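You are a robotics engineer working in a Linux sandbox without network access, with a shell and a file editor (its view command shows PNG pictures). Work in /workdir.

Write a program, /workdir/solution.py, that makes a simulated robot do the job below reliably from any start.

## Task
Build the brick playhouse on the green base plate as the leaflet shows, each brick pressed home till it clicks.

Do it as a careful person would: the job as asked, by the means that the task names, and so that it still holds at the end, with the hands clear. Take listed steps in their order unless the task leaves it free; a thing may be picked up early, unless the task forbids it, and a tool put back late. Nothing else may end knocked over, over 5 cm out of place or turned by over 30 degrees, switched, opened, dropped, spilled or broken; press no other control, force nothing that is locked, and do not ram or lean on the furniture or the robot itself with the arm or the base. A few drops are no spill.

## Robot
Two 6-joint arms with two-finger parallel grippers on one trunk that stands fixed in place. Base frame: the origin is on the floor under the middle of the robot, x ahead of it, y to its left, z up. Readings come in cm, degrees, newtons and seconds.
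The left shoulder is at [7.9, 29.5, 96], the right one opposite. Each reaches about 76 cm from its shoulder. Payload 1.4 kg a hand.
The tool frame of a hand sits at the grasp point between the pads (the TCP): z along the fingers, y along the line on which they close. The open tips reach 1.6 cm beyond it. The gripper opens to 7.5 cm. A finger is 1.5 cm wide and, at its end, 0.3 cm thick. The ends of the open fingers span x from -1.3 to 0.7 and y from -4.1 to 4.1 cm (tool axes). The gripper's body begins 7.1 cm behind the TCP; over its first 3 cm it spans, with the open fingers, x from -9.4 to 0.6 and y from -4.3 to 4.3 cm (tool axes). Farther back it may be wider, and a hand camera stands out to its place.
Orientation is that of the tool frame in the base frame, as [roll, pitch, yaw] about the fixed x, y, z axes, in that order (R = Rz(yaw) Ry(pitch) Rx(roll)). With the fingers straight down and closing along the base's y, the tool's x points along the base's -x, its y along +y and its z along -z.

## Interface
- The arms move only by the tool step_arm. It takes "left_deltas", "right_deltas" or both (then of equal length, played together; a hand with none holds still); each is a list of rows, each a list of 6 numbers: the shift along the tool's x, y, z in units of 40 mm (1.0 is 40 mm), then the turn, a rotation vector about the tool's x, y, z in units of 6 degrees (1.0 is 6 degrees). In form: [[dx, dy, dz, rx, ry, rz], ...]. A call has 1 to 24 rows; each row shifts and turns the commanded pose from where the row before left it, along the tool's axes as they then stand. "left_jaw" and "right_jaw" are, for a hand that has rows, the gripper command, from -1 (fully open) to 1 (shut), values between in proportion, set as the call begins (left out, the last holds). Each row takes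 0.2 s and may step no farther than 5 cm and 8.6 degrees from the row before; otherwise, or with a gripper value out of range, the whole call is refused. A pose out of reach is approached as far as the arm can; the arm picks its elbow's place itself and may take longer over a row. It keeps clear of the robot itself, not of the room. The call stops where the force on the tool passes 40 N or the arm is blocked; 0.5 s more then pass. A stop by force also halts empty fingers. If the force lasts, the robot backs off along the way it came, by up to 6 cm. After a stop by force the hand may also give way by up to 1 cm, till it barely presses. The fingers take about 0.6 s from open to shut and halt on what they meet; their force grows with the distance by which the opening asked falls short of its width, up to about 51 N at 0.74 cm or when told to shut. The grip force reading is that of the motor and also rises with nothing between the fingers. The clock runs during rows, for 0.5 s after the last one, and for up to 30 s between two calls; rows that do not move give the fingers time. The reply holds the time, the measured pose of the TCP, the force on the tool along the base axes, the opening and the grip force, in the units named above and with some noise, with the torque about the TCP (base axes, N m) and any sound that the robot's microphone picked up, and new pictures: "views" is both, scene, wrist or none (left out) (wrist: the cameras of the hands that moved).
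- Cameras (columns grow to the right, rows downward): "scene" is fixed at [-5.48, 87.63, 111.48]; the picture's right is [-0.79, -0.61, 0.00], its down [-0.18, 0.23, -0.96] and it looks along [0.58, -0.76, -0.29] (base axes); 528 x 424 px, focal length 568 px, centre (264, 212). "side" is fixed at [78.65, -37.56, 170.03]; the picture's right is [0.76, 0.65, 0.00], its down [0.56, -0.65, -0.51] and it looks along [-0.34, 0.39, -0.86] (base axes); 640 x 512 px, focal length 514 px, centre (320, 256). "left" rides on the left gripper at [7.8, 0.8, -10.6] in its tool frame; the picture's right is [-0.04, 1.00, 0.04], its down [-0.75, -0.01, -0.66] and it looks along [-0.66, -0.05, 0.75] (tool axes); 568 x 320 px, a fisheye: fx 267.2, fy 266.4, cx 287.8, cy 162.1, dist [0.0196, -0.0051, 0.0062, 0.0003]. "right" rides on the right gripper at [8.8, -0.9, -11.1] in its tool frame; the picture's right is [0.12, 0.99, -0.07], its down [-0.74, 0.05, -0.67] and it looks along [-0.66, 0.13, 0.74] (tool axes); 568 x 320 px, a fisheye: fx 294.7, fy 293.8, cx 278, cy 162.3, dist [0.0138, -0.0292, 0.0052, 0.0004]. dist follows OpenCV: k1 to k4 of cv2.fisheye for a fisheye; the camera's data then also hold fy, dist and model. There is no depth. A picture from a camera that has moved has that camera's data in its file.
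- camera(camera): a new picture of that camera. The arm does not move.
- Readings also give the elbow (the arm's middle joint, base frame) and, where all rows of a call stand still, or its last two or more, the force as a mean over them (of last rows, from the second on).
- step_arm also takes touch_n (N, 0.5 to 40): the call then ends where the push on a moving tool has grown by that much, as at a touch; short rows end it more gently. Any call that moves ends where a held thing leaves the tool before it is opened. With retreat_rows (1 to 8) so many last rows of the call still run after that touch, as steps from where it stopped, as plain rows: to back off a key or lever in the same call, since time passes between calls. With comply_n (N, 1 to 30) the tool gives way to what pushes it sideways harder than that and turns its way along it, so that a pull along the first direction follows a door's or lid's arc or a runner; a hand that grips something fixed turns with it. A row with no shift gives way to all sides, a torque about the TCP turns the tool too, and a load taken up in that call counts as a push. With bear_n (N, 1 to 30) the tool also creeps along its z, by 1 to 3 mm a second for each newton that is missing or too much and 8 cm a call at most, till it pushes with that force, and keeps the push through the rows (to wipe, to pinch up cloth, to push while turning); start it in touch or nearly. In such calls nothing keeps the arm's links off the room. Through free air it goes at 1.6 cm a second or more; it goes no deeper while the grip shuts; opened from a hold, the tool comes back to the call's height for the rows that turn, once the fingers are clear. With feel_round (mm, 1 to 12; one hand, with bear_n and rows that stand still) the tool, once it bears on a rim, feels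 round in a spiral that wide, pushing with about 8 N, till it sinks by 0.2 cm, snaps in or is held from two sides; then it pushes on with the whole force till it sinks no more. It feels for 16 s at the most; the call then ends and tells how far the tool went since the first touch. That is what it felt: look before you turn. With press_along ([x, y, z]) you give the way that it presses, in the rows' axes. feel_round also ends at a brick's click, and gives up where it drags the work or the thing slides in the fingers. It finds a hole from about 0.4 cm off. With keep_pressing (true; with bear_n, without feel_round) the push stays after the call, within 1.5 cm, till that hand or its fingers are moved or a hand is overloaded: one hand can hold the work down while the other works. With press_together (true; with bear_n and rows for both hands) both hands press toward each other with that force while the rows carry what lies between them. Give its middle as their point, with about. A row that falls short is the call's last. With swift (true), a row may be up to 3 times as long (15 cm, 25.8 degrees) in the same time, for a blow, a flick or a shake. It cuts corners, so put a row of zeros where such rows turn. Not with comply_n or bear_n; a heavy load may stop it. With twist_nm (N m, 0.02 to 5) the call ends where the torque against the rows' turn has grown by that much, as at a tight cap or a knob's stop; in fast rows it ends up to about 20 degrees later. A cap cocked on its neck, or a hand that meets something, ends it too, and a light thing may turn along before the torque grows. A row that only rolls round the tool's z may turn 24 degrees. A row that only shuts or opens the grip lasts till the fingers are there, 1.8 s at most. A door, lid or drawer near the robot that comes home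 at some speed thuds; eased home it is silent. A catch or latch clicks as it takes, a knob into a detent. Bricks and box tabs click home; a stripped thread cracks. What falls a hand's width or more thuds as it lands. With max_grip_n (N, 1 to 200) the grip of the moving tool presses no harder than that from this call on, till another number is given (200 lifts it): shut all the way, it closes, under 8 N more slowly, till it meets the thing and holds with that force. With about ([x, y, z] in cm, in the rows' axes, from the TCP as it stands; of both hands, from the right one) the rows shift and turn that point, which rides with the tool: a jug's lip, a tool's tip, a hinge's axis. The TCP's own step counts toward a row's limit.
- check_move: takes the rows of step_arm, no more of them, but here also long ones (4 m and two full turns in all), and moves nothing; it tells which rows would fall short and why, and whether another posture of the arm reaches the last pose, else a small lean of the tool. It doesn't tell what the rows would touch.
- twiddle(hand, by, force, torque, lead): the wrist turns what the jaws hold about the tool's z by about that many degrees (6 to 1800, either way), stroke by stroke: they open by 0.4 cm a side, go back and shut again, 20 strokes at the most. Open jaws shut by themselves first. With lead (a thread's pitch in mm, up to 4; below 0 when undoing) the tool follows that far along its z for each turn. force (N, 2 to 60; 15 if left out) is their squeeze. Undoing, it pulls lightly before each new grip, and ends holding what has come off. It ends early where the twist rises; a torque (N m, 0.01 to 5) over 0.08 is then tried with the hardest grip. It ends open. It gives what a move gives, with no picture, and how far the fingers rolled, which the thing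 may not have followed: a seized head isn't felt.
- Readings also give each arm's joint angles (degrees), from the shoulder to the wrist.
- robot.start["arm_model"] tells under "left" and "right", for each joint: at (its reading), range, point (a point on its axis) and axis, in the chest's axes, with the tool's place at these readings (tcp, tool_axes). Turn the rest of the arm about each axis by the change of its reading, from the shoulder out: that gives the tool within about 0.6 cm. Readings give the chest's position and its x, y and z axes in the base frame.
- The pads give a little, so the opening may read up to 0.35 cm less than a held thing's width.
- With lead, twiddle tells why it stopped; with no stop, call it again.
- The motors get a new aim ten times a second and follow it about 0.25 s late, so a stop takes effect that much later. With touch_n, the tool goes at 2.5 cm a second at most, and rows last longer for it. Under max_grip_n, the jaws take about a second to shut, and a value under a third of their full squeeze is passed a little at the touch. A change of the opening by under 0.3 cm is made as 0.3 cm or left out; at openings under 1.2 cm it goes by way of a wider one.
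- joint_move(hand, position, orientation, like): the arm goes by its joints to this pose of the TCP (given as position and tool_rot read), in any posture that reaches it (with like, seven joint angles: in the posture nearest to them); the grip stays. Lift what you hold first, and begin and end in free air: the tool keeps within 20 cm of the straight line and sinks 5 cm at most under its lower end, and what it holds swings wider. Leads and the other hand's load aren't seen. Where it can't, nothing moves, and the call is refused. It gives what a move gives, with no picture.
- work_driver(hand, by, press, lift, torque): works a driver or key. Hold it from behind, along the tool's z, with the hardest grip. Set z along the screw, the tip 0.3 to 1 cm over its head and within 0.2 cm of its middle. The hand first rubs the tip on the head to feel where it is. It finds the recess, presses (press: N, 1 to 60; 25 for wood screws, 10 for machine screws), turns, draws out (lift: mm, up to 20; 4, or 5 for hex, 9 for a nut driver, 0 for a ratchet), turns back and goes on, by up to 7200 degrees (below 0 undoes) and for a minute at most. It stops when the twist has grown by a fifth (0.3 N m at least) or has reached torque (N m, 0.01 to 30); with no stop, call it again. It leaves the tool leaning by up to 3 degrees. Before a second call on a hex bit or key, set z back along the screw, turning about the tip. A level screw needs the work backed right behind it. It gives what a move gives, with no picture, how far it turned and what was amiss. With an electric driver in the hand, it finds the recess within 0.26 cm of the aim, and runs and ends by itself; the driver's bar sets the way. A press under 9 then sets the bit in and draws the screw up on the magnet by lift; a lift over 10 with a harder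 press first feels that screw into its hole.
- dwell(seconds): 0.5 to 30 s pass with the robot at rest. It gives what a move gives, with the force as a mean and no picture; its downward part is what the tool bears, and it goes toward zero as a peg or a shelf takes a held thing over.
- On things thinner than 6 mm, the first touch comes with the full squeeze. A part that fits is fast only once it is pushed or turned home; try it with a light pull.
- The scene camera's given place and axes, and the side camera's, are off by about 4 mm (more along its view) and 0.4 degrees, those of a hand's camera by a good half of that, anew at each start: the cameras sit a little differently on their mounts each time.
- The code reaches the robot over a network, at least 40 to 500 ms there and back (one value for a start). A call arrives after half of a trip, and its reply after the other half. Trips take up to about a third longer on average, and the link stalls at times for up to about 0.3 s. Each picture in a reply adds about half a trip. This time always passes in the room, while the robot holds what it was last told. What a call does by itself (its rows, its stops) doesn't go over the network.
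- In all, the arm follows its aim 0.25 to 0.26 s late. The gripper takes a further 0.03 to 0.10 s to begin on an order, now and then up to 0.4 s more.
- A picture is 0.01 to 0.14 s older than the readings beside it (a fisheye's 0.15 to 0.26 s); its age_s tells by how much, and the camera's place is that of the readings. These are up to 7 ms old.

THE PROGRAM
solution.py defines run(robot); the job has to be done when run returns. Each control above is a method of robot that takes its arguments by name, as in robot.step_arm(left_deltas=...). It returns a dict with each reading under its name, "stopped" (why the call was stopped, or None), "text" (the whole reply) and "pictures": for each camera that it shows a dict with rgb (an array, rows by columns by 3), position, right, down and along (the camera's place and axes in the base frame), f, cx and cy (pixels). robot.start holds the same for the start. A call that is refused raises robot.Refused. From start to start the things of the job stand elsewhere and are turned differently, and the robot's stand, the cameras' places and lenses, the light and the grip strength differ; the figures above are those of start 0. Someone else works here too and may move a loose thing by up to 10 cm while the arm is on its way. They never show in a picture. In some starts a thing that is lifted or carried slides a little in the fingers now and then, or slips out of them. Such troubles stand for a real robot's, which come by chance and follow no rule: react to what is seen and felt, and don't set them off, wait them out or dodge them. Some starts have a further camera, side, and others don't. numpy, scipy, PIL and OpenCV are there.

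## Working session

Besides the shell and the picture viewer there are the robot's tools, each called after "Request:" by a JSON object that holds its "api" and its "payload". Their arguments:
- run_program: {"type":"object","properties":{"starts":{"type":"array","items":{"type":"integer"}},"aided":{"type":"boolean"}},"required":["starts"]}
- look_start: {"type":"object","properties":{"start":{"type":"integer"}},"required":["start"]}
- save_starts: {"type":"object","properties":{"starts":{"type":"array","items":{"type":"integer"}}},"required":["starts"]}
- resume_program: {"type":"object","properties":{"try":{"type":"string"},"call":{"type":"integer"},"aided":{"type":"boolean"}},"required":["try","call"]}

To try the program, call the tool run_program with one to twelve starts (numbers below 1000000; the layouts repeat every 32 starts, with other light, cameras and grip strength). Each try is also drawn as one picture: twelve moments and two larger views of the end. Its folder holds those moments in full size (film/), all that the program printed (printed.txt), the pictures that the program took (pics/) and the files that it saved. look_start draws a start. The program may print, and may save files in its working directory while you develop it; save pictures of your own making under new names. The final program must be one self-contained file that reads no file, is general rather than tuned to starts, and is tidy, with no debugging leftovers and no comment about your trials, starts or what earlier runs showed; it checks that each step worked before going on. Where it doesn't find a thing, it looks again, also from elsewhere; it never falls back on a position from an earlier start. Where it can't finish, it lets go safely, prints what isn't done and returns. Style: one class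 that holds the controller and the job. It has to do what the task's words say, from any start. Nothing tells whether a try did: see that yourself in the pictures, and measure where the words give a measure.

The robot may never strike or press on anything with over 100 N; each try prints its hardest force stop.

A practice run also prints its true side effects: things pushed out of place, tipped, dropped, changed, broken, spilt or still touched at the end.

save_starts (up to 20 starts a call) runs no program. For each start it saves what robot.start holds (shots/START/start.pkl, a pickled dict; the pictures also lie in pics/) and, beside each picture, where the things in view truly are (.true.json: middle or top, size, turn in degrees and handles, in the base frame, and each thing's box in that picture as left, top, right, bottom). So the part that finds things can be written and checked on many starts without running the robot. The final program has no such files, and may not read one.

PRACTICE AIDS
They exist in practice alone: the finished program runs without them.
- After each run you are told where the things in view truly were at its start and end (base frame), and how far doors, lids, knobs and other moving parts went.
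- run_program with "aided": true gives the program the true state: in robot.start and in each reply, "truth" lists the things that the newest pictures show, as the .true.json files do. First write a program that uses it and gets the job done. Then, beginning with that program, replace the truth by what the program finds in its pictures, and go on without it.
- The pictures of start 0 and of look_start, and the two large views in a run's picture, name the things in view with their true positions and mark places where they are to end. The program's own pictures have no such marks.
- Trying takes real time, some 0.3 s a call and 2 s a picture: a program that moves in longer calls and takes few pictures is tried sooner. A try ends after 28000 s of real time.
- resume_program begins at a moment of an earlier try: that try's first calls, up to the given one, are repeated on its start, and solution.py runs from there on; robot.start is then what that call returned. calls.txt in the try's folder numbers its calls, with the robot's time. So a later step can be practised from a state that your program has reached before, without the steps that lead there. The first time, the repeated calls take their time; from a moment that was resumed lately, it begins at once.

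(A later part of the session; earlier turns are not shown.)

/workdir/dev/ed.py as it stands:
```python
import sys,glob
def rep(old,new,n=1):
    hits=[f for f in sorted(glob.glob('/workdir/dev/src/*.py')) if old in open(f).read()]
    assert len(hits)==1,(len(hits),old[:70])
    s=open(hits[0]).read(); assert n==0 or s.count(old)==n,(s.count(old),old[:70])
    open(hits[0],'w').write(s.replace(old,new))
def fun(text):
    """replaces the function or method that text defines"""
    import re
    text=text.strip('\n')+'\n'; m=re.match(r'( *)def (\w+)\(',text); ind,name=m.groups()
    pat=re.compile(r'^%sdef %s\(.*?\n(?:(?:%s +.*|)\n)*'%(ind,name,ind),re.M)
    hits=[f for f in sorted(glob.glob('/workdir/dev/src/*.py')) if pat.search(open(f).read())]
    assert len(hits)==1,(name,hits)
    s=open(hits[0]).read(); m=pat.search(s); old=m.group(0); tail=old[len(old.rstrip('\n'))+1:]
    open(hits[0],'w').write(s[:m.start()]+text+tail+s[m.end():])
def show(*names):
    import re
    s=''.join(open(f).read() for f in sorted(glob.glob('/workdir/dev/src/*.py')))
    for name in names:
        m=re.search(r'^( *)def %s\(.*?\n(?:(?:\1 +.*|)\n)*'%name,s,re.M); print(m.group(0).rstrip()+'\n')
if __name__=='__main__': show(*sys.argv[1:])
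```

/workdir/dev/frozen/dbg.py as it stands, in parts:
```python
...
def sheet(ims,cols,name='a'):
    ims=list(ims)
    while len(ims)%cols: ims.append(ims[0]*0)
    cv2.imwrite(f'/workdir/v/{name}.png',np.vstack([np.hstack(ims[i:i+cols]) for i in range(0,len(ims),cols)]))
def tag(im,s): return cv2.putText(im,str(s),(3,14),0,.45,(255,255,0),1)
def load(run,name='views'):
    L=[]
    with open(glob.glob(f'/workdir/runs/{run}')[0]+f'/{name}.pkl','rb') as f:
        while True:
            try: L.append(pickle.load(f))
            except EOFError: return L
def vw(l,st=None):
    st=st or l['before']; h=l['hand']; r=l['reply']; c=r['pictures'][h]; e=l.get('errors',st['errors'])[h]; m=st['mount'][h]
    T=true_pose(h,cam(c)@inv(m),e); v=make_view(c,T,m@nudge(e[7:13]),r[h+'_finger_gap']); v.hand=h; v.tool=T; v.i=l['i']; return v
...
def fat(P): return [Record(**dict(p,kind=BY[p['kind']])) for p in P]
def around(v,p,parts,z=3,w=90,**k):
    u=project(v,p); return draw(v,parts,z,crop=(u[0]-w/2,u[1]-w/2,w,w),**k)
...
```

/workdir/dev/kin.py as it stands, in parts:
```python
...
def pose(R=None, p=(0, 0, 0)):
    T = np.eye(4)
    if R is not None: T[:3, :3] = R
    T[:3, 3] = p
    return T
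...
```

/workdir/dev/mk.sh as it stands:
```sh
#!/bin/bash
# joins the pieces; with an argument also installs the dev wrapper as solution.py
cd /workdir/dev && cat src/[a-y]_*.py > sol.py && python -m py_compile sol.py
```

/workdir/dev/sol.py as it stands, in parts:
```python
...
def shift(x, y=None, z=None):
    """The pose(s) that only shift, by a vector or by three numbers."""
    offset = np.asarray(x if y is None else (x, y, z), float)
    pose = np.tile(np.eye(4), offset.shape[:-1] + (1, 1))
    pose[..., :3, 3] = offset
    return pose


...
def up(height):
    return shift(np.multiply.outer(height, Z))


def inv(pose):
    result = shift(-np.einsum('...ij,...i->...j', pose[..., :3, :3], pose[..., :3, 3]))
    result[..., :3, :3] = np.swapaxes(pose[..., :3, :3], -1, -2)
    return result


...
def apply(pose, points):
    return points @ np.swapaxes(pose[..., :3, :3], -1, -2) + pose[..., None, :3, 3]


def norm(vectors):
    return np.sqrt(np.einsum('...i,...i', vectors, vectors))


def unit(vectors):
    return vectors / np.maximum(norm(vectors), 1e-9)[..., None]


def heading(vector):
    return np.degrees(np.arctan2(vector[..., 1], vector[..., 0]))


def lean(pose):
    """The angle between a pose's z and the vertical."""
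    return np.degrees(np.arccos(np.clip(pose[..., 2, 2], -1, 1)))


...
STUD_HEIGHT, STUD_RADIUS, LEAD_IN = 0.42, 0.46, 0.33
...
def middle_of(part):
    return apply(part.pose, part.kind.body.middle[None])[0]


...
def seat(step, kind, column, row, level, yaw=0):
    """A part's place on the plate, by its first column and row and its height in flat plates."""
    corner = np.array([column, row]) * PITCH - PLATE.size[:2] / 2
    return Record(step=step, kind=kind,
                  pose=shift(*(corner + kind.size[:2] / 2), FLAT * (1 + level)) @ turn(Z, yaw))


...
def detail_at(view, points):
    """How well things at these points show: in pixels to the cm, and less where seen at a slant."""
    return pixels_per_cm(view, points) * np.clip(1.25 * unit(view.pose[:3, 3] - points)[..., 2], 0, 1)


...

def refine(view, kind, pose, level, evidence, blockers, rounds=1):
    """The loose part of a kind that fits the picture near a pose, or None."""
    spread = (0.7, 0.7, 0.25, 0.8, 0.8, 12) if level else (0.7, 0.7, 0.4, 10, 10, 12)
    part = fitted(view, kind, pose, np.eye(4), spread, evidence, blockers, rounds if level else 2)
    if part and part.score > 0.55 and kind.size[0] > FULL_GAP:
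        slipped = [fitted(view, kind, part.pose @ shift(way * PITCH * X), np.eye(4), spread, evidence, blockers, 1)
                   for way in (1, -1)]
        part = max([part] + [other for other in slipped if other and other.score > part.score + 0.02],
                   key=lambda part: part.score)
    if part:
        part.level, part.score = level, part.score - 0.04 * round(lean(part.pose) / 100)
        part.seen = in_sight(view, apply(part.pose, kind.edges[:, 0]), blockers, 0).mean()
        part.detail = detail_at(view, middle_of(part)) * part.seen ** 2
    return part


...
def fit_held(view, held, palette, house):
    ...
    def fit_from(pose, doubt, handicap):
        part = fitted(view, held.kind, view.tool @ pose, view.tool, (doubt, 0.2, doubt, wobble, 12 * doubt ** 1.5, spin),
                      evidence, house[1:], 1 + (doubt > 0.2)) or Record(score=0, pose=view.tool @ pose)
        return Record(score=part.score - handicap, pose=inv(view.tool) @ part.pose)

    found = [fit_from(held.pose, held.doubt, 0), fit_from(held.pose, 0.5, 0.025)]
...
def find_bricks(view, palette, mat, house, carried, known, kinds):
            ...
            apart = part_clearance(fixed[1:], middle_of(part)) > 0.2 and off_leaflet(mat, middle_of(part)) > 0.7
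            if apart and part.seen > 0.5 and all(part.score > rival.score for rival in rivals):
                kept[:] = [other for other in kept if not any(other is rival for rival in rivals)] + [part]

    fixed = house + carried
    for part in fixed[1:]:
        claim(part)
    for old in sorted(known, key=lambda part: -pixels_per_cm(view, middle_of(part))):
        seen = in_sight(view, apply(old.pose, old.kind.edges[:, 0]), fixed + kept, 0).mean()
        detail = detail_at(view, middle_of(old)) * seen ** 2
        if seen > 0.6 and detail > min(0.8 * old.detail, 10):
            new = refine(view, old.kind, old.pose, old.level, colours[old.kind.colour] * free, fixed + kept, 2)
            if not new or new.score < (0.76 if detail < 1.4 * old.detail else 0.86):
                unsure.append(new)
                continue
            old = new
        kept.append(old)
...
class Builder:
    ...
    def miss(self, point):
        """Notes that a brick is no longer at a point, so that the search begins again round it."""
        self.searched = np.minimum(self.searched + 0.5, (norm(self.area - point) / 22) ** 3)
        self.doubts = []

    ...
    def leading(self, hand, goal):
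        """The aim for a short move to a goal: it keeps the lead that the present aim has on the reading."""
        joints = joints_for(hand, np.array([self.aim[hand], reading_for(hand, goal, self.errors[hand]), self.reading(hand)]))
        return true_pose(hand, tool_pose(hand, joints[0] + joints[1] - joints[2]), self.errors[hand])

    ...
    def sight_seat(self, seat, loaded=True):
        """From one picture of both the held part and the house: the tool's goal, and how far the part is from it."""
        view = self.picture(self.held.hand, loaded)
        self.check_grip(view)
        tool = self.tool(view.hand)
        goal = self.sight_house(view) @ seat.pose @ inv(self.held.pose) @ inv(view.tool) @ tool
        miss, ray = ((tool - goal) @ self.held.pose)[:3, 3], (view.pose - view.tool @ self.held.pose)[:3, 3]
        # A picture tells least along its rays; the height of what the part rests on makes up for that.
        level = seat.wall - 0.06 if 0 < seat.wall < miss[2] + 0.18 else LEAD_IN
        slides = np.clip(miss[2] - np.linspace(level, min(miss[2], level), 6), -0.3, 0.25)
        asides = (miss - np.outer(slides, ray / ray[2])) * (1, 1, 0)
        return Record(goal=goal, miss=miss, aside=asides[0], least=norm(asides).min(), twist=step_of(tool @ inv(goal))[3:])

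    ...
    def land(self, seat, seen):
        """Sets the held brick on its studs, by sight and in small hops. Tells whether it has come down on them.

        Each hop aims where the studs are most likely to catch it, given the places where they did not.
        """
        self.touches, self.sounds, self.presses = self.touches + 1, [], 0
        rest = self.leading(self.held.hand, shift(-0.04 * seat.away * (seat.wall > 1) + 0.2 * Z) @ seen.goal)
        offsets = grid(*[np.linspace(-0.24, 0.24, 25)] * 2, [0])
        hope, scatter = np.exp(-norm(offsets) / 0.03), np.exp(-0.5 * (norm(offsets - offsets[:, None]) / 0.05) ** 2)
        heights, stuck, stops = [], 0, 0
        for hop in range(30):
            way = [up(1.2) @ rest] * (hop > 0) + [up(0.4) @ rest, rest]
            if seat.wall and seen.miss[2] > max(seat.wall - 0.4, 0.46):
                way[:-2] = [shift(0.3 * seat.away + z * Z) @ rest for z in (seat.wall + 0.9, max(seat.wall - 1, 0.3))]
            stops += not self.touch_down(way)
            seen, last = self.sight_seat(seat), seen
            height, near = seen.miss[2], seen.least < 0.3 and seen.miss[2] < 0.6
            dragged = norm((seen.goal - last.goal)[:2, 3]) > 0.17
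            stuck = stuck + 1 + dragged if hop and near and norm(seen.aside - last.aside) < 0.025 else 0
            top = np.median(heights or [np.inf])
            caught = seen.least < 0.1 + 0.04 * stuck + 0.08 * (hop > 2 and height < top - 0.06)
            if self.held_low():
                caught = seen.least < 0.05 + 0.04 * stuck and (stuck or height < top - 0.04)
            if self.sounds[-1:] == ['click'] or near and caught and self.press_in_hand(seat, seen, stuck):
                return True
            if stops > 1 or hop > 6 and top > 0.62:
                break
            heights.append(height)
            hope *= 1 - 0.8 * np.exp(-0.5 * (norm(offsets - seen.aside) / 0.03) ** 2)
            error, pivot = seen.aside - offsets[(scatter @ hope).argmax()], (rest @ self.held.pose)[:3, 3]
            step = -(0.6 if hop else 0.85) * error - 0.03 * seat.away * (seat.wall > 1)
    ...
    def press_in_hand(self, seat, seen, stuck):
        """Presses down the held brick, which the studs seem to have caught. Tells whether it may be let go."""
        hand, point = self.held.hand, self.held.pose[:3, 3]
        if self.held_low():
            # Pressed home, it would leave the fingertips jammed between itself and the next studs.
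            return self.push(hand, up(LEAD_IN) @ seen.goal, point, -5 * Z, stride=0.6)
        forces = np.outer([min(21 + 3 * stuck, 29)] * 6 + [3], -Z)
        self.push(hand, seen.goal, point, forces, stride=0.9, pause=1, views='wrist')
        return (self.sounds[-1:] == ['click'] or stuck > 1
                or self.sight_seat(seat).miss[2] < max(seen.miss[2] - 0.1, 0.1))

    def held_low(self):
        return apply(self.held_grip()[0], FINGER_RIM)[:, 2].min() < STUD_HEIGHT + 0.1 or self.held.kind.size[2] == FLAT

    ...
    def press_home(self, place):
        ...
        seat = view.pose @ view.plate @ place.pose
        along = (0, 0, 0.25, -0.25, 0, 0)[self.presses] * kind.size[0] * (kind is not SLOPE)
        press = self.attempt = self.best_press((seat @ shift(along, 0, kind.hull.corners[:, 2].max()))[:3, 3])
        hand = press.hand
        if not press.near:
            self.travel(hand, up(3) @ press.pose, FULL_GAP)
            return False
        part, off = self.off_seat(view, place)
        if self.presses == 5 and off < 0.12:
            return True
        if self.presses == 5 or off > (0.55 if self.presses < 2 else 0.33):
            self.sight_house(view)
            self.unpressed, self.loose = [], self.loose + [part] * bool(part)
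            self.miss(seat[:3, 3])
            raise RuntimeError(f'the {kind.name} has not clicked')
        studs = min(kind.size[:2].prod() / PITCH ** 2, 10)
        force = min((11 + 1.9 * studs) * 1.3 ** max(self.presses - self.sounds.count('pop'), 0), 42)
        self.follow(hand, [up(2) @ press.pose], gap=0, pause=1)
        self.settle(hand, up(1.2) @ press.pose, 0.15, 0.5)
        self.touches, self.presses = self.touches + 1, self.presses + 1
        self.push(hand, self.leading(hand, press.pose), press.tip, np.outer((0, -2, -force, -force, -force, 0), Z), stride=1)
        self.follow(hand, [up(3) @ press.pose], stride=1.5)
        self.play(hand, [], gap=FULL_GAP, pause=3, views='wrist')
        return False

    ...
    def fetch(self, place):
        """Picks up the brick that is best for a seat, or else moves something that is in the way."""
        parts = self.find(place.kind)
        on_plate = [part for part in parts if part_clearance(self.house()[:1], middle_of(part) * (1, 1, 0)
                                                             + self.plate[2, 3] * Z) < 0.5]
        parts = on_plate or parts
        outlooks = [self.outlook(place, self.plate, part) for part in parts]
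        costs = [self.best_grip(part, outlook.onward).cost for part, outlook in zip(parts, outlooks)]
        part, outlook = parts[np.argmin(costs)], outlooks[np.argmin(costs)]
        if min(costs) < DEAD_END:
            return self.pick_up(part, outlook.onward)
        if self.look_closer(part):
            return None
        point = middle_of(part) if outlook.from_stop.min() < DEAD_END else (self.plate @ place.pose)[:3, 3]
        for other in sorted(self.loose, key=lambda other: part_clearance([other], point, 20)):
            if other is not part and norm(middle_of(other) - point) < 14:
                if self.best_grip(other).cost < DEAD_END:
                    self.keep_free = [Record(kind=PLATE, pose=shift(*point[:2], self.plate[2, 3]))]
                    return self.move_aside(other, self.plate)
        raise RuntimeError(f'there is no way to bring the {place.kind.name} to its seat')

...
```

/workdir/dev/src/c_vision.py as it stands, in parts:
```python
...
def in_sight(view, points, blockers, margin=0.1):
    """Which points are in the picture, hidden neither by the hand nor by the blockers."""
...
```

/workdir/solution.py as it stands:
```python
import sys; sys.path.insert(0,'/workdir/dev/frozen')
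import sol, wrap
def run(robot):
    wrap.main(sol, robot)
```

```bash
cd /workdir && cat dev/src/b_parts.py
```

```text
# ---------------------------------------------------------------- shapes

def solid(points):
    """The convex body round some points."""
    hull = ConvexHull(points)
    corners = hull.points[hull.vertices]
    middle = (corners.min(axis=0) + corners.max(axis=0)) / 2
    return Record(corners=corners, planes=np.unique(hull.equations.round(5), axis=0),
                  middle=middle, radius=norm(corners - middle).max())


def outside(body, points):
    """How far points are from a convex body, at the least; below zero they are in it."""
    flat = points.reshape(-1, 3).T
    return (body.planes[:, :3] @ flat + body.planes[:, 3:]).max(axis=0).reshape(points.shape[:-1])


def behind(body, points, eye, margin):
    """Which points a convex body, grown by a margin, hides from the eye."""
    normals, offsets = body.planes[:, :3], body.planes[:, 3:] - margin
    start, end = normals @ points.T + offsets, normals @ eye[:, None] + offsets
    crossing = start / (start - end + 1e-12)
    enters = np.where(start > end, crossing, 0).max(axis=0)
    leaves = np.where(start > end, 1, crossing).min(axis=0)
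    return enters < leaves


def edge_samples(corners, spacing):
    """Rows of (point, direction, normal, normal) along the edges of a convex body."""
    hull, rows = ConvexHull(corners), []
    for face, neighbours in enumerate(hull.neighbors):
        for corner, other in enumerate(neighbours):
            first, second = hull.equations[[face, other], :3]
            if face < other and first @ second < 0.9999:
                a, b = corners[np.delete(hull.simplices[face], corner)]
                count = max(2, round(norm(b - a) / spacing))
                rows += [(a + (b - a) * n / count, unit(b - a), first, second) for n in range(1, count)]
    return np.array(rows)


def ring(radius, height, count):
    angles = np.arange(count) * 2 * np.pi / count
    return np.stack([radius * np.cos(angles), radius * np.sin(angles), np.full(count, height)], axis=1)


# Cuts across a finger, in the tool frame: z, least x, greatest x, thickness.
FINGER_CUTS = np.array([(1.6, -0.55, 0.6, 0.2), (-0.6, -2.65, 0.6, 0.55), (-2.6, -4.55, 0.6, 1.4),
                        (-3.4, -5.3, 0.6, 1.95), (-5.3, -10.3, 0.6, 3.2), (-7.1, -10.3, 0.6, 3.2)])
PALM = grid((-9.6, 0.8), (-6, 6), (-7.0, -10.5))
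WRIST = np.vstack([grid((-8.4, -0.4), (-4, 4), (-14, -19, -24, -28)),
                   grid((6.0, 11.0), (-3, 3), (-9.5, -14))])


BEAM = solid(grid((-20, 15.6), (-43.3, 43.3), (80, 85)))    # what the arms stand on


def finger_shapes(gap):
    """The corners of the convex pieces that make up both fingers."""
    cuts = [grid((low, high), (gap / 2, gap / 2 + thick), [z]) for z, low, high, thick in FINGER_CUTS]
    return [np.vstack(pair) * (1, side, 1) for pair in zip(cuts, cuts[1:]) for side in (1, -1)]


@functools.lru_cache
def hand_points(gap, coarse=1):
    """Points all over the hand, closest together at the fingertips."""
    points = []
    for z in (1.6, 1.2, 0.7, 0.1, -0.6, -1.5, -2.6, -3.8, -5.3)[::coarse]:
        low, high, thick = (np.interp(-z, -FINGER_CUTS[:, 0], FINGER_CUTS[:, n]) for n in (1, 2, 3))
        across = np.linspace(low, high, 2 + int((high - low) / (0.85 - 0.15 * z) / coarse))
        points.append(grid(across, (gap / 2, gap / 2 + thick, -gap / 2, -gap / 2 - thick), [z]))
    return np.vstack(points + [grid(np.linspace(-9.6, 0.8, 5), (-6, -2, 2, 6), [-7.0]), PALM, WRIST])


# ---------------------------------------------------------------- the bricks and the leaflet's house

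PITCH, BRICK, FLAT = 1.6, 1.92, 0.64
STUD_HEIGHT, STUD_RADIUS, LEAD_IN = 0.42, 0.46, 0.33
MAT_THICKNESS, LEAFLET_LEAN = 0.9, 30


def make_kind(name, colour, columns, rows, height, shape='box'):
    """A sort of part. Its origin is the middle of its underside; a slope falls towards -x."""
    size = np.array([columns * PITCH, rows * PITCH, height])
    half_x, half_y = size[:2] / 2 - 0.01
    corners = grid((-half_x, half_x), (-half_y, half_y), (0, height))
    studs = grid((np.arange(columns) - (columns - 1) / 2) * PITCH,
                 (np.arange(rows) - (rows - 1) / 2) * PITCH, [height + STUD_HEIGHT])
    symmetry = 4 if columns == rows else 2
    downs = [-Z, Z] + ([] if height == FLAT else [Y] if symmetry == 4 else [Y, X])
    if shape == 'tile':
        studs = studs[:0]
    elif shape == 'round':
        corners = np.vstack([ring(half_x, 0, 32), ring(half_x, height, 32)])
    elif shape == 'slope':
        profile = (-half_x, 0), (half_x, 0), (half_x, height), (0, height), (-half_x, FLAT)
        corners = np.array([(x, y, z) for x, z in profile for y in (-half_y, half_y)])
        studs, symmetry, downs = studs[studs[:, 0] > 0], 1, [-Z, Y, -Y, X, unit(Z - X)]
    stud_shapes = studs[:, None] + np.vstack([ring(STUD_RADIUS, z, 8) for z in (0, -STUD_HEIGHT)])
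    body = solid(corners)
    stud_tops = (studs[:, None] + grid((-0.4, 0.4), (-0.4, 0.4), [0])).reshape(-1, 3)
    return Record(name=name, colour=colour, shape=shape, size=size, symmetry=symmetry, downs=downs,
                  studs=studs, stud_shapes=stud_shapes, body=body, hull=solid(np.vstack([corners, stud_tops])),
                  edges=edge_samples(corners, 0.2 + 0.03 * body.radius))


def resting(kind, down):
    """The pose of a part that lies on z = 0, its middle over the origin, on the side that faces down."""
    axis = np.cross(down, -Z)
    pose = turn(unit(axis) if axis.any() else X, np.degrees(np.arccos(-down[2]))) @ shift(-kind.body.middle)
    return up(-apply(pose, kind.hull.corners)[:, 2].min()) @ pose


def middle_of(part):
    return apply(part.pose, part.kind.body.middle[None])[0]


PLATE = make_kind('green base plate', 'green', 10, 8, FLAT)
YELLOW_2X3 = make_kind('yellow 2x3 brick', 'yellow', 2, 3, BRICK)
YELLOW_1X2 = make_kind('yellow 1x2 brick', 'yellow', 2, 1, BRICK)
YELLOW_1X6 = make_kind('yellow 1x6 brick', 'yellow', 6, 1, BRICK)
BLUE_1X2 = make_kind('blue 1x2 brick', 'blue', 2, 1, BRICK)
TILE = make_kind('grey tile', 'grey', 2, 2, FLAT, 'tile')
ROUND = make_kind('red round brick', 'red', 2, 2, BRICK, 'round')
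WINDOW = make_kind('white window', 'grey', 2, 1, 2 * BRICK, 'window')
CEILING = make_kind('white 3x6 plate', 'grey', 6, 3, FLAT)
SLOPE = make_kind('orange slope', 'orange', 2, 3, BRICK, 'slope')
CHIMNEY = make_kind('dark grey 2x2 brick', 'grey', 2, 2, BRICK)
KINDS = [YELLOW_2X3, YELLOW_1X2, YELLOW_1X6, BLUE_1X2, TILE, ROUND, WINDOW, CEILING, SLOPE, CHIMNEY]


def seat(step, kind, column, row, level, yaw=0):
    """A part's place on the plate, by its first column and row and its height in flat plates."""
    corner = np.array([column, row]) * PITCH - PLATE.size[:2] / 2
    return Record(step=step, kind=kind,
                  pose=shift(*(corner + kind.size[:2] / 2), FLAT * (1 + level)) @ turn(Z, yaw))


HOUSE = [
    seat(2, YELLOW_1X2, 3, 6, 0), seat(2, YELLOW_2X3, 1, 4, 0), seat(2, YELLOW_2X3, 5, 4, 0),
    seat(3, TILE, 3, 1, 0), seat(3, BLUE_1X2, 1, 1, 0), seat(3, BLUE_1X2, 5, 1, 0),
    seat(4, ROUND, 8, 1, 0), seat(4, YELLOW_1X6, 1, 6, 3),
    seat(5, YELLOW_1X6, 1, 6, 6), seat(5, WINDOW, 1, 4, 3), seat(5, WINDOW, 5, 4, 3),
    seat(6, CEILING, 1, 4, 9),
    seat(7, YELLOW_2X3, 3, 4, 10), seat(7, SLOPE, 1, 4, 10), seat(7, SLOPE, 5, 4, 10, 180),
    seat(8, SLOPE, 2, 4, 13), seat(8, SLOPE, 4, 4, 13, 180),
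    seat(9, CHIMNEY, 3, 5, 16),
]
```

```bash
cd /workdir && for s in 3 11; do for r in $(ls runs | grep '^030\|^026'); do ./hops $r:$s 2>/dev/null| sed 's/_start/:/; s/[a-z0-9 =|]*\] === [0-9]* [a-z0-9 ]*pic<//' | cut -c1-230; done; done; ./sm '030*' all | tr ' ' '\n' | grep '^3@\|^11@' | tr '\n' ' '
```

```text
026:170: 41 : -47,-30/218 -2,-1/23 click
026:171: 51 : -21,-20/246 10,10/32 9,12/31 12,9/31 11,4/30 7,4/30 -3,2/21 click
026:173: 60 : 5,-5/265 -4,-2/19 click
026:175: 63 : -4,51/220r-1.7 -10,-3/16 -11,-3/15 -12,-3/14 click
026:176: 42 : -38,-32/235 -2,-1/21 click
026:180: 48 : -48,-28/208 -9,1/14 -10,1/13 -10,1/11 click
026:185: 44 : -72,46/295 -5,2/19 click
026:187: 43 : 8,26/206 0,-1/23 click
026:191: 44 : -22,0/274 -10,1/13 -12,1/10 -11,0/11 click
030:192: 50 : -31,28/229 -8,-38/28 0,0/17 click
030:195: 54 : -28,2/239 -1,0/23 click
030:197: 38 : -59,7/249 2,0/27 click
030:200: 63 : 21,-9/204 2,-1/16 click
030:201: 53 : -35,-32/279 -2,-1/2 click
030:202: 47 : -33,-33/211 -11,11/40 2,9/43 8,-3/39 1,-1/25 click
030:206: 43 : -4,4/267 11,-14/22 -1,0/12 click
030:207: 48 : 8,-27/256 4,0/21
030:211: 47 : -1,46/184 -2,-15/28 -7,-32/33 2,-1/23 click
030:216: 45 : 39,1/245 1,-1/14 click
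030:217: 44 : -61,-26/250 3,-5/25
030:222: 75 : 11,-19/202 -13,0/34 0,1/26
026:171:11 === 11 white 3x6 plate pic< 120 : 18,9/246 0,1/35 click
026:173:11 === 11 white 3x6 plate pic< 144 : -16,15/245 2,-1/30
026:175:11 === 11 white 3x6 plate pic< 173 : 53,49/154 -20,3/94 pop -11,-10/45 click, pop, click -17,-24/44
026:176:11 === 11 white 3x6 plate pic< 174 : -24,-3/241r1.3 1,1/32
026:180:11 === 11 white 3x6 plate pic< 105 : 1,14/193 -2,-2/31
026:187:11 === 11 white 3x6 plate pic< 93 : -14,19/246 -17,5/40 -3,-3/34
026:191:11 === 11 white 3x6 plate pic< 100 : -21,-31/235 -3,-15/41 7,-6/42 0,0/32 click
030:192:11 === 11 white 3x6 plate pic< 103 : -8,0/204 0,0/34
030:195:11 === 11 white 3x6 plate pic< 125 : -17,20/246 2,1/33
030:197:11 === 11 white 3x6 plate pic< 96 : 3,-19/181 -11,5/40 2,-1/31
030:200:11 === 11 white 3x6 plate pic< 119 : -24,-6/256 0,1/35 click
030:201:11 === 11 white 3x6 plate pic< 105 : -21,35/194 -3,-3/38 click
030:202:11 === 11 white 3x6 plate pic< 101 : 2,-40/200 -1,1/35
030:206:11 === 11 white 3x6 plate pic< 89 : -47,16/264 -1,-2/33 click
030:207:11 === 11 white 3x6 plate pic< 129 : -67,21/118r-1.4 -31,9/37 -14,-17/37 -13,-7/39 -11,-11/42 1,-14/42 8,-7/42 3,0/42 -1,0/35
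030:211:11 === 11 white 3x6 plate pic< 135 : 11,-42/245 0,0/32
030:216:11 === 11 white 3x6 plate pic< 104 : -59,25/127r-1.4 -3,-5/37 -28,-2/44 -2,-5/34
030:222:11 === 11 white 3x6 plate pic< 156 : 45,13/206 5,0/25
3@131:p?p?pDp...Ech1 11@360:p..Eh2 3@135:p..Ech1 11@391:pDp..Eh1 3@107:p..Ech1 11@299:p...Eh2 3@190:p..Ech1 11@428:p..Ec#h1 3@159:p..Ech1 11@358:p..Ec#h1 3@114:p.....EWch1 11@355:p..Eh2 3@115:p...EWch1 11@285:p..Ech1 3@135:p..E#h5 11@413:p.........Eh1 3@111:pDp....EWch1 11@414:p..Eh2 3@117:pDp..Ech1 11@374:p....Eh2 3@119:p..E?p?p?p?p?p?p?p?p?p?? 3@253:pDp...EWh1 11@580:p..Eh2 
```

```bash
cd /workdir/dev && cat > /tmp/e.py <<'EOF'
import sys; sys.path.insert(0,'/workdir/dev')
from ed import *
rep("""        if self.presses == 5 and off < 0.12:
            return True
""","")
rep("""self.sounds.count('pop'), 0), 42)""","""self.sounds.count('pop'), 0), 39)""")
rep("""        rest = self.leading(self.held.hand, shift(-0.04 * seat.away * (seat.wall > 1) + 0.2 * Z) @ seen.goal)
""","""        # A part that cannot be pressed in the hand first lands beside its studs, to show later that it has sunk.
        beside = 0.25 * self.plate[:3, 0] if self.held_low() and not seat.wall else -0.04 * seat.away * (seat.wall > 1)
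        rest = self.leading(self.held.hand, shift(beside + 0.2 * Z) @ seen.goal)
""")
rep("""            top = np.median(heights or [np.inf])
""","""            top = np.median(heights or [height])
""")
rep("""seen.least < 0.05 + 0.04 * stuck and (stuck or height < top - 0.04)""","""seen.least < 0.06 + 0.04 * stuck and (stuck > 1 or height < top - 0.045)""")
rep("""        return (self.sounds[-1:] == ['click'] or stuck > 1
                or self.sight_seat(seat).miss[2] < max(seen.miss[2] - 0.1, 0.1))
""","""        return self.sounds[-1:] == ['click'] or stuck > 1 or self.sight_seat(seat).miss[2] < seen.miss[2] - 0.1
""")
rep("""        return Record(score=part.score - handicap, pose=inv(view.tool) @ part.pose)
""","""        step, ray = (part.pose - view.tool @ held.pose)[:3, 3], unit((part.pose - view.pose)[:3, 3])
        if held.doubt < 0.1 and abs(step @ ray) > 0.2 + 2 * norm(np.cross(step, ray)):
            handicap += 0.1                              # a leap along the line of sight is rather a slip of the fit
        return Record(score=part.score - handicap, pose=inv(view.tool) @ part.pose)
""")
rep("""def refine(view""",'''def share_seen(view, part, blockers):
    """How much of a part is in sight; studs that it lies on do not count as hiding it."""
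    return in_sight(view, apply(up(STUD_HEIGHT) @ part.pose, part.kind.edges[:, 0]), blockers, 0).mean()


def refine(view''')
rep("part.seen = in_sight(view, apply(part.pose, kind.edges[:, 0]), blockers, 0).mean()","part.seen = share_seen(view, part, blockers)")
rep("seen = in_sight(view, apply(old.pose, old.kind.edges[:, 0]), fixed + kept, 0).mean()","seen = share_seen(view, old, fixed + kept)")
rep("if other is not part and norm(middle_of(other) - point) < 14:","if other is not part and other.score > 0.65 and norm(middle_of(other) - point) < 14:")
EOF
python /tmp/e.py && sh mk.sh && cd .. && grep -n "" runs/030_start216/log.txt | sed -n '62,95p' | cut -c1-170; cat dev/src/c_vision.py | sed -n '1,142p'
```

```text
62:[159|46]   off 0.15 [ 0.07 -0.01  0.18] left slant 0
63:[162|46]      heard click
64:[164|47]   HOME ['click'] 1
65:[164|47] === 4 blue 1x2 brick t 415.2 cpu 34 min 12.7
66:[164|47] pick blue 1x2 brick [41.53 26.17 75.56] lean 0 sc 0.88
67:[170|48]   grip left sc 0.90 slant 11 miss [0.09 0.04 0.04] {'left': -0.28, 'right': 0.14}
68:[173|49]   held sc 0.75 [ 0.05  0.02 -0.03 -0.    0.   -0.  ] gap 1.48
69:[175|50]   held sc 0.75 [ 0.   -0.01  0.04 -0.   -0.07  0.01] gap 1.45
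70:[175|50]   seat [-0.28 -0.39  3.01] aside [-0.6  -0.34] rot [-0.3  0.2  0.3] Fz -0.6
71:[179|51]   held sc 0.75 [ 0.    0.03 -0.01  0.   -0.02 -0.  ] gap 1.45
72:[179|51]   seat [ 0.   -0.12  0.15] aside [0.05 0.01] rot [0.1 0.1 0. ] Fz 3.5
73:[180|51]      heard click
74:[180|51]   engaged True ['click'] slant 12
75:[184|52]   HOME ['click'] 0
76:[184|52] === 5 blue 1x2 brick t 458.7 cpu 36 min 14.4
77:[184|52] pick blue 1x2 brick [39.37 39.29 75.76] lean 0 sc 0.87
78:[191|53]   grip left sc 0.89 slant 0 miss [ 0.04  0.06 -0.04] {'left': -0.28, 'right': 0.14}
79:[194|54]   held sc 0.75 [-0.08  0.02 -0.01 -0.   -0.46  0.01] gap 1.48
80:[196|55]   held sc 0.75 [-0.27 -0.09  0.59 -0.    2.42  0.  ] gap 1.45
81:[196|55]   seat [-0.35 -0.13  2.62] aside [-0.26 -0.38] rot [0.  1.9 0.2] Fz 0.8
82:[201|56]   held sc 0.75 [ 0.    0.   -0.02  0.    0.01 -0.  ] gap 1.45
83:[201|56]   seat [-0.08 -0.04 -0.3 ] aside [ 0.17 -0.05] rot [ 0.5 -0.2 -0.2] Fz 1.5
84:[202|57]   held sc 0.75 [ 0.01  0.   -0.01  0.   -0.01 -0.  ] gap 1.45
85:[202|57]   seat [-0.14 -0.06 -0.32] aside [ 0.16 -0.11] rot [-0.1 -0.2  0.6] Fz 1.1
86:[202|57]   engaged True [] slant 2
87:[206|58]   off 0.08 [-0.04  0.21  0.24] left slant 0
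88:[211|59]   off 0.12 [-0.05  0.23  0.23] left slant 0
89:[216|60]   off 0.18 [-0.07  0.31  0.27] left slant 0
90:[224|61]   off 0.17 [-0.08  0.28  0.22] left slant 0
91:[230|62]   off 0.19 [-0.07  0.32  0.32] left slant 0
92:   !! stopped stopped in row 19 (left hand): the force on the tool passed its limit at 41 N (the readings are from after the stop); the commanded pose is now the measu
93:[236|63]   off 0.05 [-0.03  0.12  0.33] left slant 0
94:[236|63]   HOME [] 5
95:[236|63] === 6 red round brick t 569.9 cpu 40 min 18.3


# ---------------------------------------------------------------- pictures

def make_view(lens, tool, mount, gap):
    """A picture of a hand's camera, which sits at mount in the tool frame."""
    rgb = lens['rgb'].astype(np.float32)
    smooth = cv2.GaussianBlur(rgb, (0, 0), 0.9) + 12
    light = smooth.sum(axis=2)
    view = Record(lens=lens, tool=tool, pose=tool @ mount, rgb=cv2.GaussianBlur(rgb, (0, 0), 0.6),
                  shade=np.log(rgb.sum(axis=2) + 30), light=light, tint=smooth / light[..., None])
    view.open = past_hand(view, gap)
    return view


def past_hand(view, gap):
    """The pixels that show neither the robot, with its fingers that far apart, nor the lens's dim rim."""
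    shapes = finger_shapes(gap) + [PALM]
    hand = paint(view, [apply(view.tool, np.vstack([s, (s + s[:, None]).reshape(-1, 3) / 2])) for s in shapes])
    rows, columns = np.indices(hand.shape)
    hand |= np.hypot(columns - view.lens['cx'], rows - view.lens['cy']) > 1.05 * view.lens['f']
    below = on_level(view, np.dstack([columns, rows]).reshape(-1, 2), BEAM.corners[:, 2].min() - 4)
    hand |= behind(BEAM, below, view.pose[:3, 3], 0).reshape(hand.shape)
    return ndimage.binary_erosion(~hand, iterations=3)


def bend(lens, angle):
    return angle * np.polyval([*lens['dist'][::-1], 1], angle ** 2)


def project(view, points):
    lens, local = view.lens, (points - view.pose[:3, 3]) @ view.pose[:3, :3]
    off_axis = np.hypot(local[..., 0], local[..., 1]) + 1e-9
    scale = bend(lens, np.minimum(np.arctan2(off_axis, local[..., 2]), 1.45)) / off_axis
    return local[..., :2] * scale[..., None] * (lens['f'], lens['fy']) + (lens['cx'], lens['cy'])


def rays(view, pixels):
    lens, angles = view.lens, np.linspace(0, 1.45, 100)
    flat = (np.asarray(pixels, float) - (lens['cx'], lens['cy'])) / (lens['f'], lens['fy'])
    angle = np.interp(norm(flat), bend(lens, angles), angles)[..., None]
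    return np.concatenate([unit(flat) * np.sin(angle), np.cos(angle)], axis=-1) @ view.pose[:3, :3].T


def on_level(view, pixels, height):
    """Where the rays through pixels meet a level plane."""
    ray, eye = rays(view, pixels), view.pose[:3, 3]
    return eye + ray * (height - eye[2]) / np.minimum(ray[..., 2:], -0.02)


def pixels_per_cm(view, points):
    return view.lens['f'] / norm(points - view.pose[:3, 3])


def sample(image, pixels):
    """An image's values between its pixels, and zero outside it."""
    if not pixels.size:
        return np.zeros(pixels.shape[:-1] + image.shape[2:], np.float32)
    places = pixels.reshape(-1, pixels.shape[-2], 2).astype(np.float32)
    values = cv2.remap(image, places, None, cv2.INTER_LINEAR)
    return values.reshape(pixels.shape[:-1] + image.shape[2:])


def fill(mask, pixels):
    cv2.fillConvexPoly(mask, cv2.convexHull(np.rint(pixels * 8).astype(np.int32)), 1, shift=3)
    return mask


def paint(view, shapes):
    """The pixels that convex shapes cover."""
    mask = np.zeros(view.light.shape, np.uint8)
    for corners in shapes:
        fill(mask, project(view, corners))
    return mask > 0


def silhouette(view, part):
    return paint(view, [apply(part.pose, part.kind.body.corners), *apply(part.pose, part.kind.stud_shapes)])


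def in_sight(view, points, blockers, margin=0.1):
    """Which points are in the picture, hidden neither by the hand nor by the blockers."""
    eye, seen = view.pose[:3, 3], sample(view.open.view(np.uint8), project(view, points)) > 0
    if seen.any():
        centre = points.mean(axis=0)
        spread = norm(points - centre).max()
        for part in blockers:
            if norm(np.cross(middle_of(part) - eye, unit(centre - eye))) < spread + part.kind.hull.radius:
                local = apply(inv(part.pose), np.vstack([points, eye]))
                seen &= ~behind(part.kind.hull, local[:-1], local[-1], margin)
    return seen


# ---------------------------------------------------------------- fitting parts to a picture

def visible_features(view, part, blockers):
    """A part's edge points with their directions and which of them outline it, and its stud tops."""
    kind, eye = part.kind, (inv(part.pose) @ view.pose)[:3, 3]
    points, along, first, second = np.moveaxis(kind.edges, 1, 0)
    to_eye = unit(eye - points)
    least, most = np.sort([(first * to_eye).sum(axis=1), (second * to_eye).sum(axis=1)], axis=0)
    outline = (least <= 0) & (most > 0)
    keep = outline | (least > 0.15) & ((first * second).sum(axis=1) < 0.9)
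    along = along * np.sign((np.cross(along, first + second) * to_eye).sum(axis=1, keepdims=True))
    studs = kind.studs[unit(eye - kind.studs)[:, 2] > 0.35]
    if len(kind.studs) and eye[2] > kind.size[2]:
        for height in kind.size[2] + STUD_HEIGHT * np.array([0.4, 1]):
            passing = points + to_eye * (height - points[:, 2:]) / to_eye[:, 2:]
            keep &= norm((passing[:, None] - kind.studs)[..., :2]).min(axis=1) > STUD_RADIUS + 0.08
    points, along, studs = apply(part.pose, points[keep]), along[keep] @ part.pose[:3, :3].T, apply(part.pose, studs)
    seen, studs_seen = np.split(in_sight(view, np.vstack([points, studs]), blockers), [len(points)])
    return points[seen], along[seen], outline[keep][seen], studs[studs_seen]


def peak_shift(before, at, after):
    """Where a parabola through three values has its top."""
    return np.clip((after - before) / (2 * np.maximum(2 * at - before - after, 1e-6)), -1, 1)


def find_edges(view, points, along, outline, evidence, reach):
    """Across each edge point, the best change of colour: its direction, distance in pixels and strength.

    On an outline, a change is preferred that has the part's colour on its inner side only.
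    """
    pixels = project(view, points)
    tangent = unit(project(view, points + 0.05 * along) - pixels)
    outward = tangent[:, ::-1] * (1, -1)
    steps = np.arange(-np.ceil(2 * reach) - 4, np.ceil(2 * reach) + 5) / 2
    lines = pixels[:, None] + steps[:, None] * outward[:, None]
    colours = sum(sample(view.rgb, lines[:, 2:-2] + aside * tangent[:, None]) for aside in (-1, 0, 1)) / 3
    change = norm(colours[:, 2:] - colours[:, :-2])
    before, at, after = change[:, :-2], change[:, 1:-1], change[:, 2:]
    strength = at / (at + 2 + 0.035 * norm(colours[:, 2:-2])) * ((at >= before) & (at >= after))
    liking = strength ** 3 * np.exp(-0.5 * (steps[4:-4] / reach) ** 2)
    if evidence is not None:
        own = sample(evidence, lines)
        ending = (own[:, :-8] - own[:, 8:]) / 2
        liking *= np.where(outline[:, None], 3 ** ending, 3 ** -np.abs(ending))
    best = np.arange(len(at)), liking.argmax(axis=1)
    distance = steps[4:-4][best[1]] + peak_shift(before[best], at[best], after[best]) / 2
    return outward, distance, strength[best]
```

```bash
cd /workdir/dev && python - <<'EOF'
from ed import *
rep("6), -0.3, 0.25)","6), -0.7, 0.25)")
EOF
sh mk.sh; cd ..; sed -n '/=== 16/,$p' runs/030_start195/log.txt | cut -c1-200; cat dev/src/a_geom.py | sed -n '95,192p'; cat dev/pv
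```

```text
[562|164] === 16 orange slope t 1130.6 cpu 81 min 37.1
[562|164] pick orange slope [ 17.88 -36.73  74.7 ] lean 10 sc 0.75
step 8: the orange slope is not where it was; trying again
[592|174] pick orange slope [ 16.91 -36.24  74.28] lean 2 sc 0.66
step 8: there is no way to grip the orange slope; trying again
step 8: there is no way to bring the orange slope to its seat; trying again
step 8: there is no way to bring the orange slope to its seat; trying again
step 8: there is no way to bring the orange slope to its seat; trying again
step 8: there is no way to bring the orange slope to its seat; trying again
step 8: there is no way to bring the orange slope to its seat; trying again
step 8: there is no way to bring the orange slope to its seat; trying again
step 8: there is no way to bring the orange slope to its seat; trying again
step 8: there is no way to bring the orange slope to its seat; trying again
EXC KeyboardInterrupt()
[594|175] END built 16 t 1220.3 cpu 89 MB 532
OTHER = {'left': 'right', 'right': 'left'}
SHOULDER = {hand: np.array([6.0, 30.0 * side, 96.0]) for hand, side in SIDE.items()}
SHOULDER_OUT, UPPER_ARM, FOREARM, WRIST_DROP = 2.0, 26.4, (24.5, 0.0, 6.0), 7.4
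WRIST_TO_TOOL = np.array([4.4, 0.0, 16.63])
JOINT_LOW = np.array([-140, -60, 30, -84, 8, -114])
JOINT_HIGH = np.array([140, 110, 168, 84, 172, 114])
JOINT_SPRING = np.array([80.0, 80.0, 80.0, 10.0, 10.0, 10.0])      # N m per radian
FINGERS_DOWN = turn(Y, 180)
TIP, FULL_GAP = 1.6, 7.5


def tool_pose(hand, joints):
    """Forward kinematics."""
    side, q = SIDE[hand], np.moveaxis(np.asarray(joints, float), -1, 0)
    return (shift(SHOULDER[hand]) @ turn(Z, -side * q[0]) @ shift(SHOULDER_OUT, 0, 0)
            @ turn(Y, q[1]) @ up(UPPER_ARM) @ turn(Y, q[2] - 90) @ shift(FOREARM)
            @ turn(Y, q[3] - 90) @ up(-WRIST_DROP) @ turn(X, side * (q[4] - 90))
            @ turn(Z, side * q[5]) @ FINGERS_DOWN @ shift(WRIST_TO_TOOL))


def joints_for(hand, pose):
    """Inverse kinematics with the elbow up; a pose beyond reach gives a stretched arm."""
    side = SIDE[hand]
    wrist = pose[..., :3, 3] - pose[..., :3, :3] @ WRIST_TO_TOOL - SHOULDER[hand]
    swing = heading(wrist)
    m = turn(Z, -swing) @ pose @ FINGERS_DOWN
    pitch = np.arctan2(m[..., 0, 2], m[..., 2, 2])
    out = norm(wrist[..., :2]) - SHOULDER_OUT + WRIST_DROP * np.sin(pitch)
    rise = wrist[..., 2] + WRIST_DROP * np.cos(pitch)
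    fore = norm(FOREARM)
    bend = np.arccos(np.clip((out ** 2 + rise ** 2 - UPPER_ARM ** 2 - fore ** 2)
                             / (2 * UPPER_ARM * fore), -1, 1))
    shoulder = np.arctan2(out, rise) - np.arctan2(fore * np.sin(bend), UPPER_ARM + fore * np.cos(bend))
    elbow = bend + np.arctan2(FOREARM[2], FOREARM[0])
    return np.degrees(np.stack([
        -side * np.radians(swing), shoulder, elbow, pitch - shoulder - elbow + np.pi,
        np.pi / 2 - side * np.arcsin(np.clip(m[..., 1, 2], -1, 1)),
        side * np.arctan2(m[..., 1, 0], m[..., 1, 1])], axis=-1))


def slack(hand, pose):
    """How far the nearest joint is from its end at a pose; below zero it is out of reach."""
    joints = joints_for(hand, pose)
    return np.minimum(joints - JOINT_LOW, JOINT_HIGH - joints).min(axis=-1)


def pushing_aim(hand, pose, point, force):
    """The aim at which the joints' springs, held at pose, push with force at a point of the tool."""
    joints = joints_for(hand, pose)
    places = apply(tool_pose(hand, joints + 0.01 * np.eye(7, 6)), point[None])[:, 0]
    levers = (places[:6] - places[6]) / np.radians(0.01) / 100
    return tool_pose(hand, joints + np.degrees(levers @ force / JOINT_SPRING))


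# What an arm's readings leave out, and how large each may be: turns about the wrist, the pitch axis and
# the vertical; a shift; a roll of the tool; the shift and turn of the camera on its bracket.
ERROR_SPREAD = np.array([3, 3, 3, 0.4, 0.4, 0.4, 3, 0.12, 0.12, 0.18, 0.25, 0.25, 0.25])


def true_pose(hand, reading, errors):
    """Where the tool really is when it reads as it does."""
    q = np.moveaxis(joints_for(hand, reading), -1, 0)
    swing = turn(Z, -SIDE[hand] * q[0])
    wrist = swing @ turn(Y, q[1] + q[2] + q[3] - 180)
    twist = wrist[..., :3, 0] * errors[0] + swing[..., :3, 1:3] @ errors[1:3]
    pose = turn(twist) @ reading @ turn(Z, errors[6])
    pose[..., :3, 3] = reading[..., :3, 3] + swing[..., :3, :3] @ errors[3:6]
    return pose


def reading_for(hand, pose, errors, rounds=3):
    """The inverse of true_pose."""
    reading = pose
    for _ in range(rounds):
        reading = reading @ np.linalg.solve(true_pose(hand, reading, errors), pose)
    return reading


def arm_errors(sightings, guess):
    """The errors of both arms with which the plate, as sighted, lies level and keeps still unless touched."""
    hands, readings, mounts, plates, touches = (np.array([getattr(sighting, name) for sighting in sightings])
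                                                for name in ('hand', 'reading', 'mount', 'plate', 'touches'))
    noise = np.maximum(norm(plates[:, :3, 3]) / 22, 1)[:, None]

    def misfit(numbers):
        poses = np.empty_like(plates)
        for hand, errors in zip(SIDE, numbers.reshape(2, -1)):
            own = hands == hand
            if own.any():
                poses[own] = true_pose(hand, readings[own], errors) @ mounts[own] @ nudge(errors[7:]) @ plates[own]
        moves = step_of(inv(poses) @ np.roll(poses, -1, axis=0))[:, [0, 1, 5]] / (0.1, 0.1, 0.3)
        level = np.c_[poses[:, :2, 2] / 0.003, (poses[:, 2, 3] - poses[:, 2, 3].mean()) / 0.08] / noise
        moves = (moves / np.maximum(noise, np.roll(noise, -1)))[:-1][np.diff(touches) == 0]
        softened = [rows / np.sqrt(1 + norm(rows)[:, None] / 2) for rows in (moves, level)]
        return np.r_[np.vstack(softened).ravel(), numbers / np.tile(ERROR_SPREAD, 2)]

    best = least_squares(misfit, np.concatenate([guess[hand] for hand in SIDE]), max_nfev=25)
    return dict(zip(SIDE, best.x.reshape(2, -1)))
#!/usr/bin/env python3
"""pv run:i,j,k ... [z=1] [raw]: pictures with the model as it was before"""
from dbg import *
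ims=[]; z=[float(a[2:]) for a in sys.argv if a.startswith('z=')]; z=z[0] if z else .75; crop=[eval(a[2:]) for a in sys.argv if a.startswith('c=')]; crop=crop[0] if crop else None
for a in sys.argv[1:]:
    if ':' not in a: continue
    r,idx=a.split(':'); L=load(r)
    for i in eval('[%s]'%idx):
        l=L[i]; v=vw(l); st=L[i+1]['before'] if 'after' in sys.argv and i+1<len(L) else l['before']; P=[]
        if 'raw' not in sys.argv and l['plate'] is not None:
            P=standing(l['plate'],HOUSE[:st['built']])*('house' in sys.argv)+fat(st['loose'])+([Record(kind=BY[st['held']['kind']],pose=v.tool@st['held']['pose'])] if st['held'] else [])
        ims.append(tag(draw(v,P,z,crop=crop,mask=False),f"{r.split('start')[1]}:{i} c{l['call']} {l['hand'][0]} st{l['studs']}"))
sheet(ims,min(len(ims),max(1,1300//ims[0].shape[1])))
```

```bash
cd /workdir/dev && python - <<'EOF'
from dbg import *
L=load('030_start195')
ims=[]
p0=np.array([18.1,-35.9,74.5])
for i,l in enumerate(L):
    v=vw(l)
    if l['hand']=='right' and detail_at(v,p0)>6 and in_sight(v,p0[None]+X,[]).all():
        st=L[min(i+1,len(L)-1)]['before']
        P=[p for p in fat(st['loose']) if norm(middle_of(p)-p0)<5]
        T=[t for t in l['reply'].get('truth',[]) if norm(np.array(t['centre'])-p0)<4]
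        print(i,l['call'],v.pose[:3,3],[(p.kind.name,middle_of(p),'%d'%lean(p.pose),'%d'%heading(p.pose[:3,0]),'%.2f'%p.score) for p in P],[(t['centre'],t['yaw'],t['foot_top_z']) for t in T])
        ims.append(tag(around(v,p0,P,z=2,w=160),i))
sheet(ims[-12:],4)
print(L[-1]['before']['mat'])
EOF
```

```text
19 47 [ 16.27 -36.42 102.61] [('orange slope', array([ 17.45, -35.94,  74.38]), '10', '-93', '0.79')] [([18.1, -35.9, 74.6], 86.0, [73.0, 76.2])]
20 49 [ 19.35 -47.87  90.85] [('orange slope', array([ 17.88, -36.73,  74.7 ]), '10', '-93', '0.75')] [([18.1, -35.9, 74.6], 86.0, [73.0, 76.2])]
21 52 [ 22.5  -32.87  97.66] [('orange slope', array([ 17.88, -36.73,  74.7 ]), '10', '-93', '0.75')] [([18.1, -35.9, 74.6], 86.0, [73.0, 76.2])]
22 56 [ 23.82 -25.99  98.74] [('orange slope', array([ 17.88, -36.73,  74.7 ]), '10', '-93', '0.75')] [([18.1, -35.9, 74.6], 86.0, [73.0, 76.2])]
88 284 [ 19.45 -46.5   91.19] [('orange slope', array([ 17.88, -36.73,  74.7 ]), '10', '-93', '0.75')] [([18.0, -35.9, 74.6], 86.0, [73.0, 76.2])]
120 403 [ 41.38 -34.79  90.71] [('orange slope', array([ 17.88, -36.73,  74.7 ]), '10', '-93', '0.75')] [([18.1, -36.0, 74.2], 86.0, [73.0, 75.3])]
121 409 [ 43.68 -31.04  90.42] [('orange slope', array([ 17.88, -36.73,  74.7 ]), '10', '-93', '0.75')] [([18.1, -36.0, 74.2], 86.0, [73.0, 75.3])]
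122 416 [ 42.36 -32.5   89.04] [('orange slope', array([ 17.88, -36.73,  74.7 ]), '10', '-93', '0.75')] [([18.1, -36.0, 74.2], 86.0, [73.0, 75.3])]
164 565 [ 16.79 -37.88  93.  ] [('orange slope', array([ 16.66, -36.52,  74.06]), '1', '-94', '0.80')] [([18.1, -36.0, 74.2], 86.0, [73.0, 75.3])]
165 567 [ 20.11 -37.76  93.19] [] [([18.1, -36.0, 74.2], 86.0, [73.0, 75.3])]
166 569 [ 13.68 -37.42 102.68] [] [([18.1, -36.0, 74.2], 86.0, [73.0, 75.3])]
168 576 [  4.22 -58.61  90.09] [('orange slope', array([ 15.55, -37.73,  73.8 ]), '143', '-89', '0.62')] [([18.1, -36.0, 74.2], 86.0, [73.0, 75.3])]
169 579 [ 29.73 -31.92  99.48] [('orange slope', array([ 16.12, -36.55,  73.48]), '5', '-95', '0.66')] [([18.1, -36.0, 74.2], 86.0, [73.0, 75.3])]
170 582 [ 26.92 -47.04  99.32] [('orange slope', array([ 16.35, -36.44,  73.42]), '2', '-93', '0.68')] [([18.1, -36.0, 74.2], 86.0, [73.0, 75.3])]
171 585 [ 29.64 -18.68  96.54] [('orange slope', array([ 16.91, -36.24,  74.28]), '2', '-96', '0.66')] [([18.1, -36.0, 74.2], 86.0, [73.0, 75.3])]
174 594 [ 19.72 -37.89  93.22] [('orange slope', array([ 16.91, -36.24,  74.28]), '2', '-96', '0.66')] [([18.1, -36.0, 74.2], 86.0, [73.0, 75.3])]
namespace(pose=array([[  1.  ,   0.04,   0.  ,  37.43],
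       [ -0.04,   1.  ,   0.  , -11.1 ],
       [  0.  ,   0.  ,   1.  ,  74.19],
       [  0.  ,   0.  ,   0.  ,   1.  ]]), half=array([16.29, 42.59]))
```

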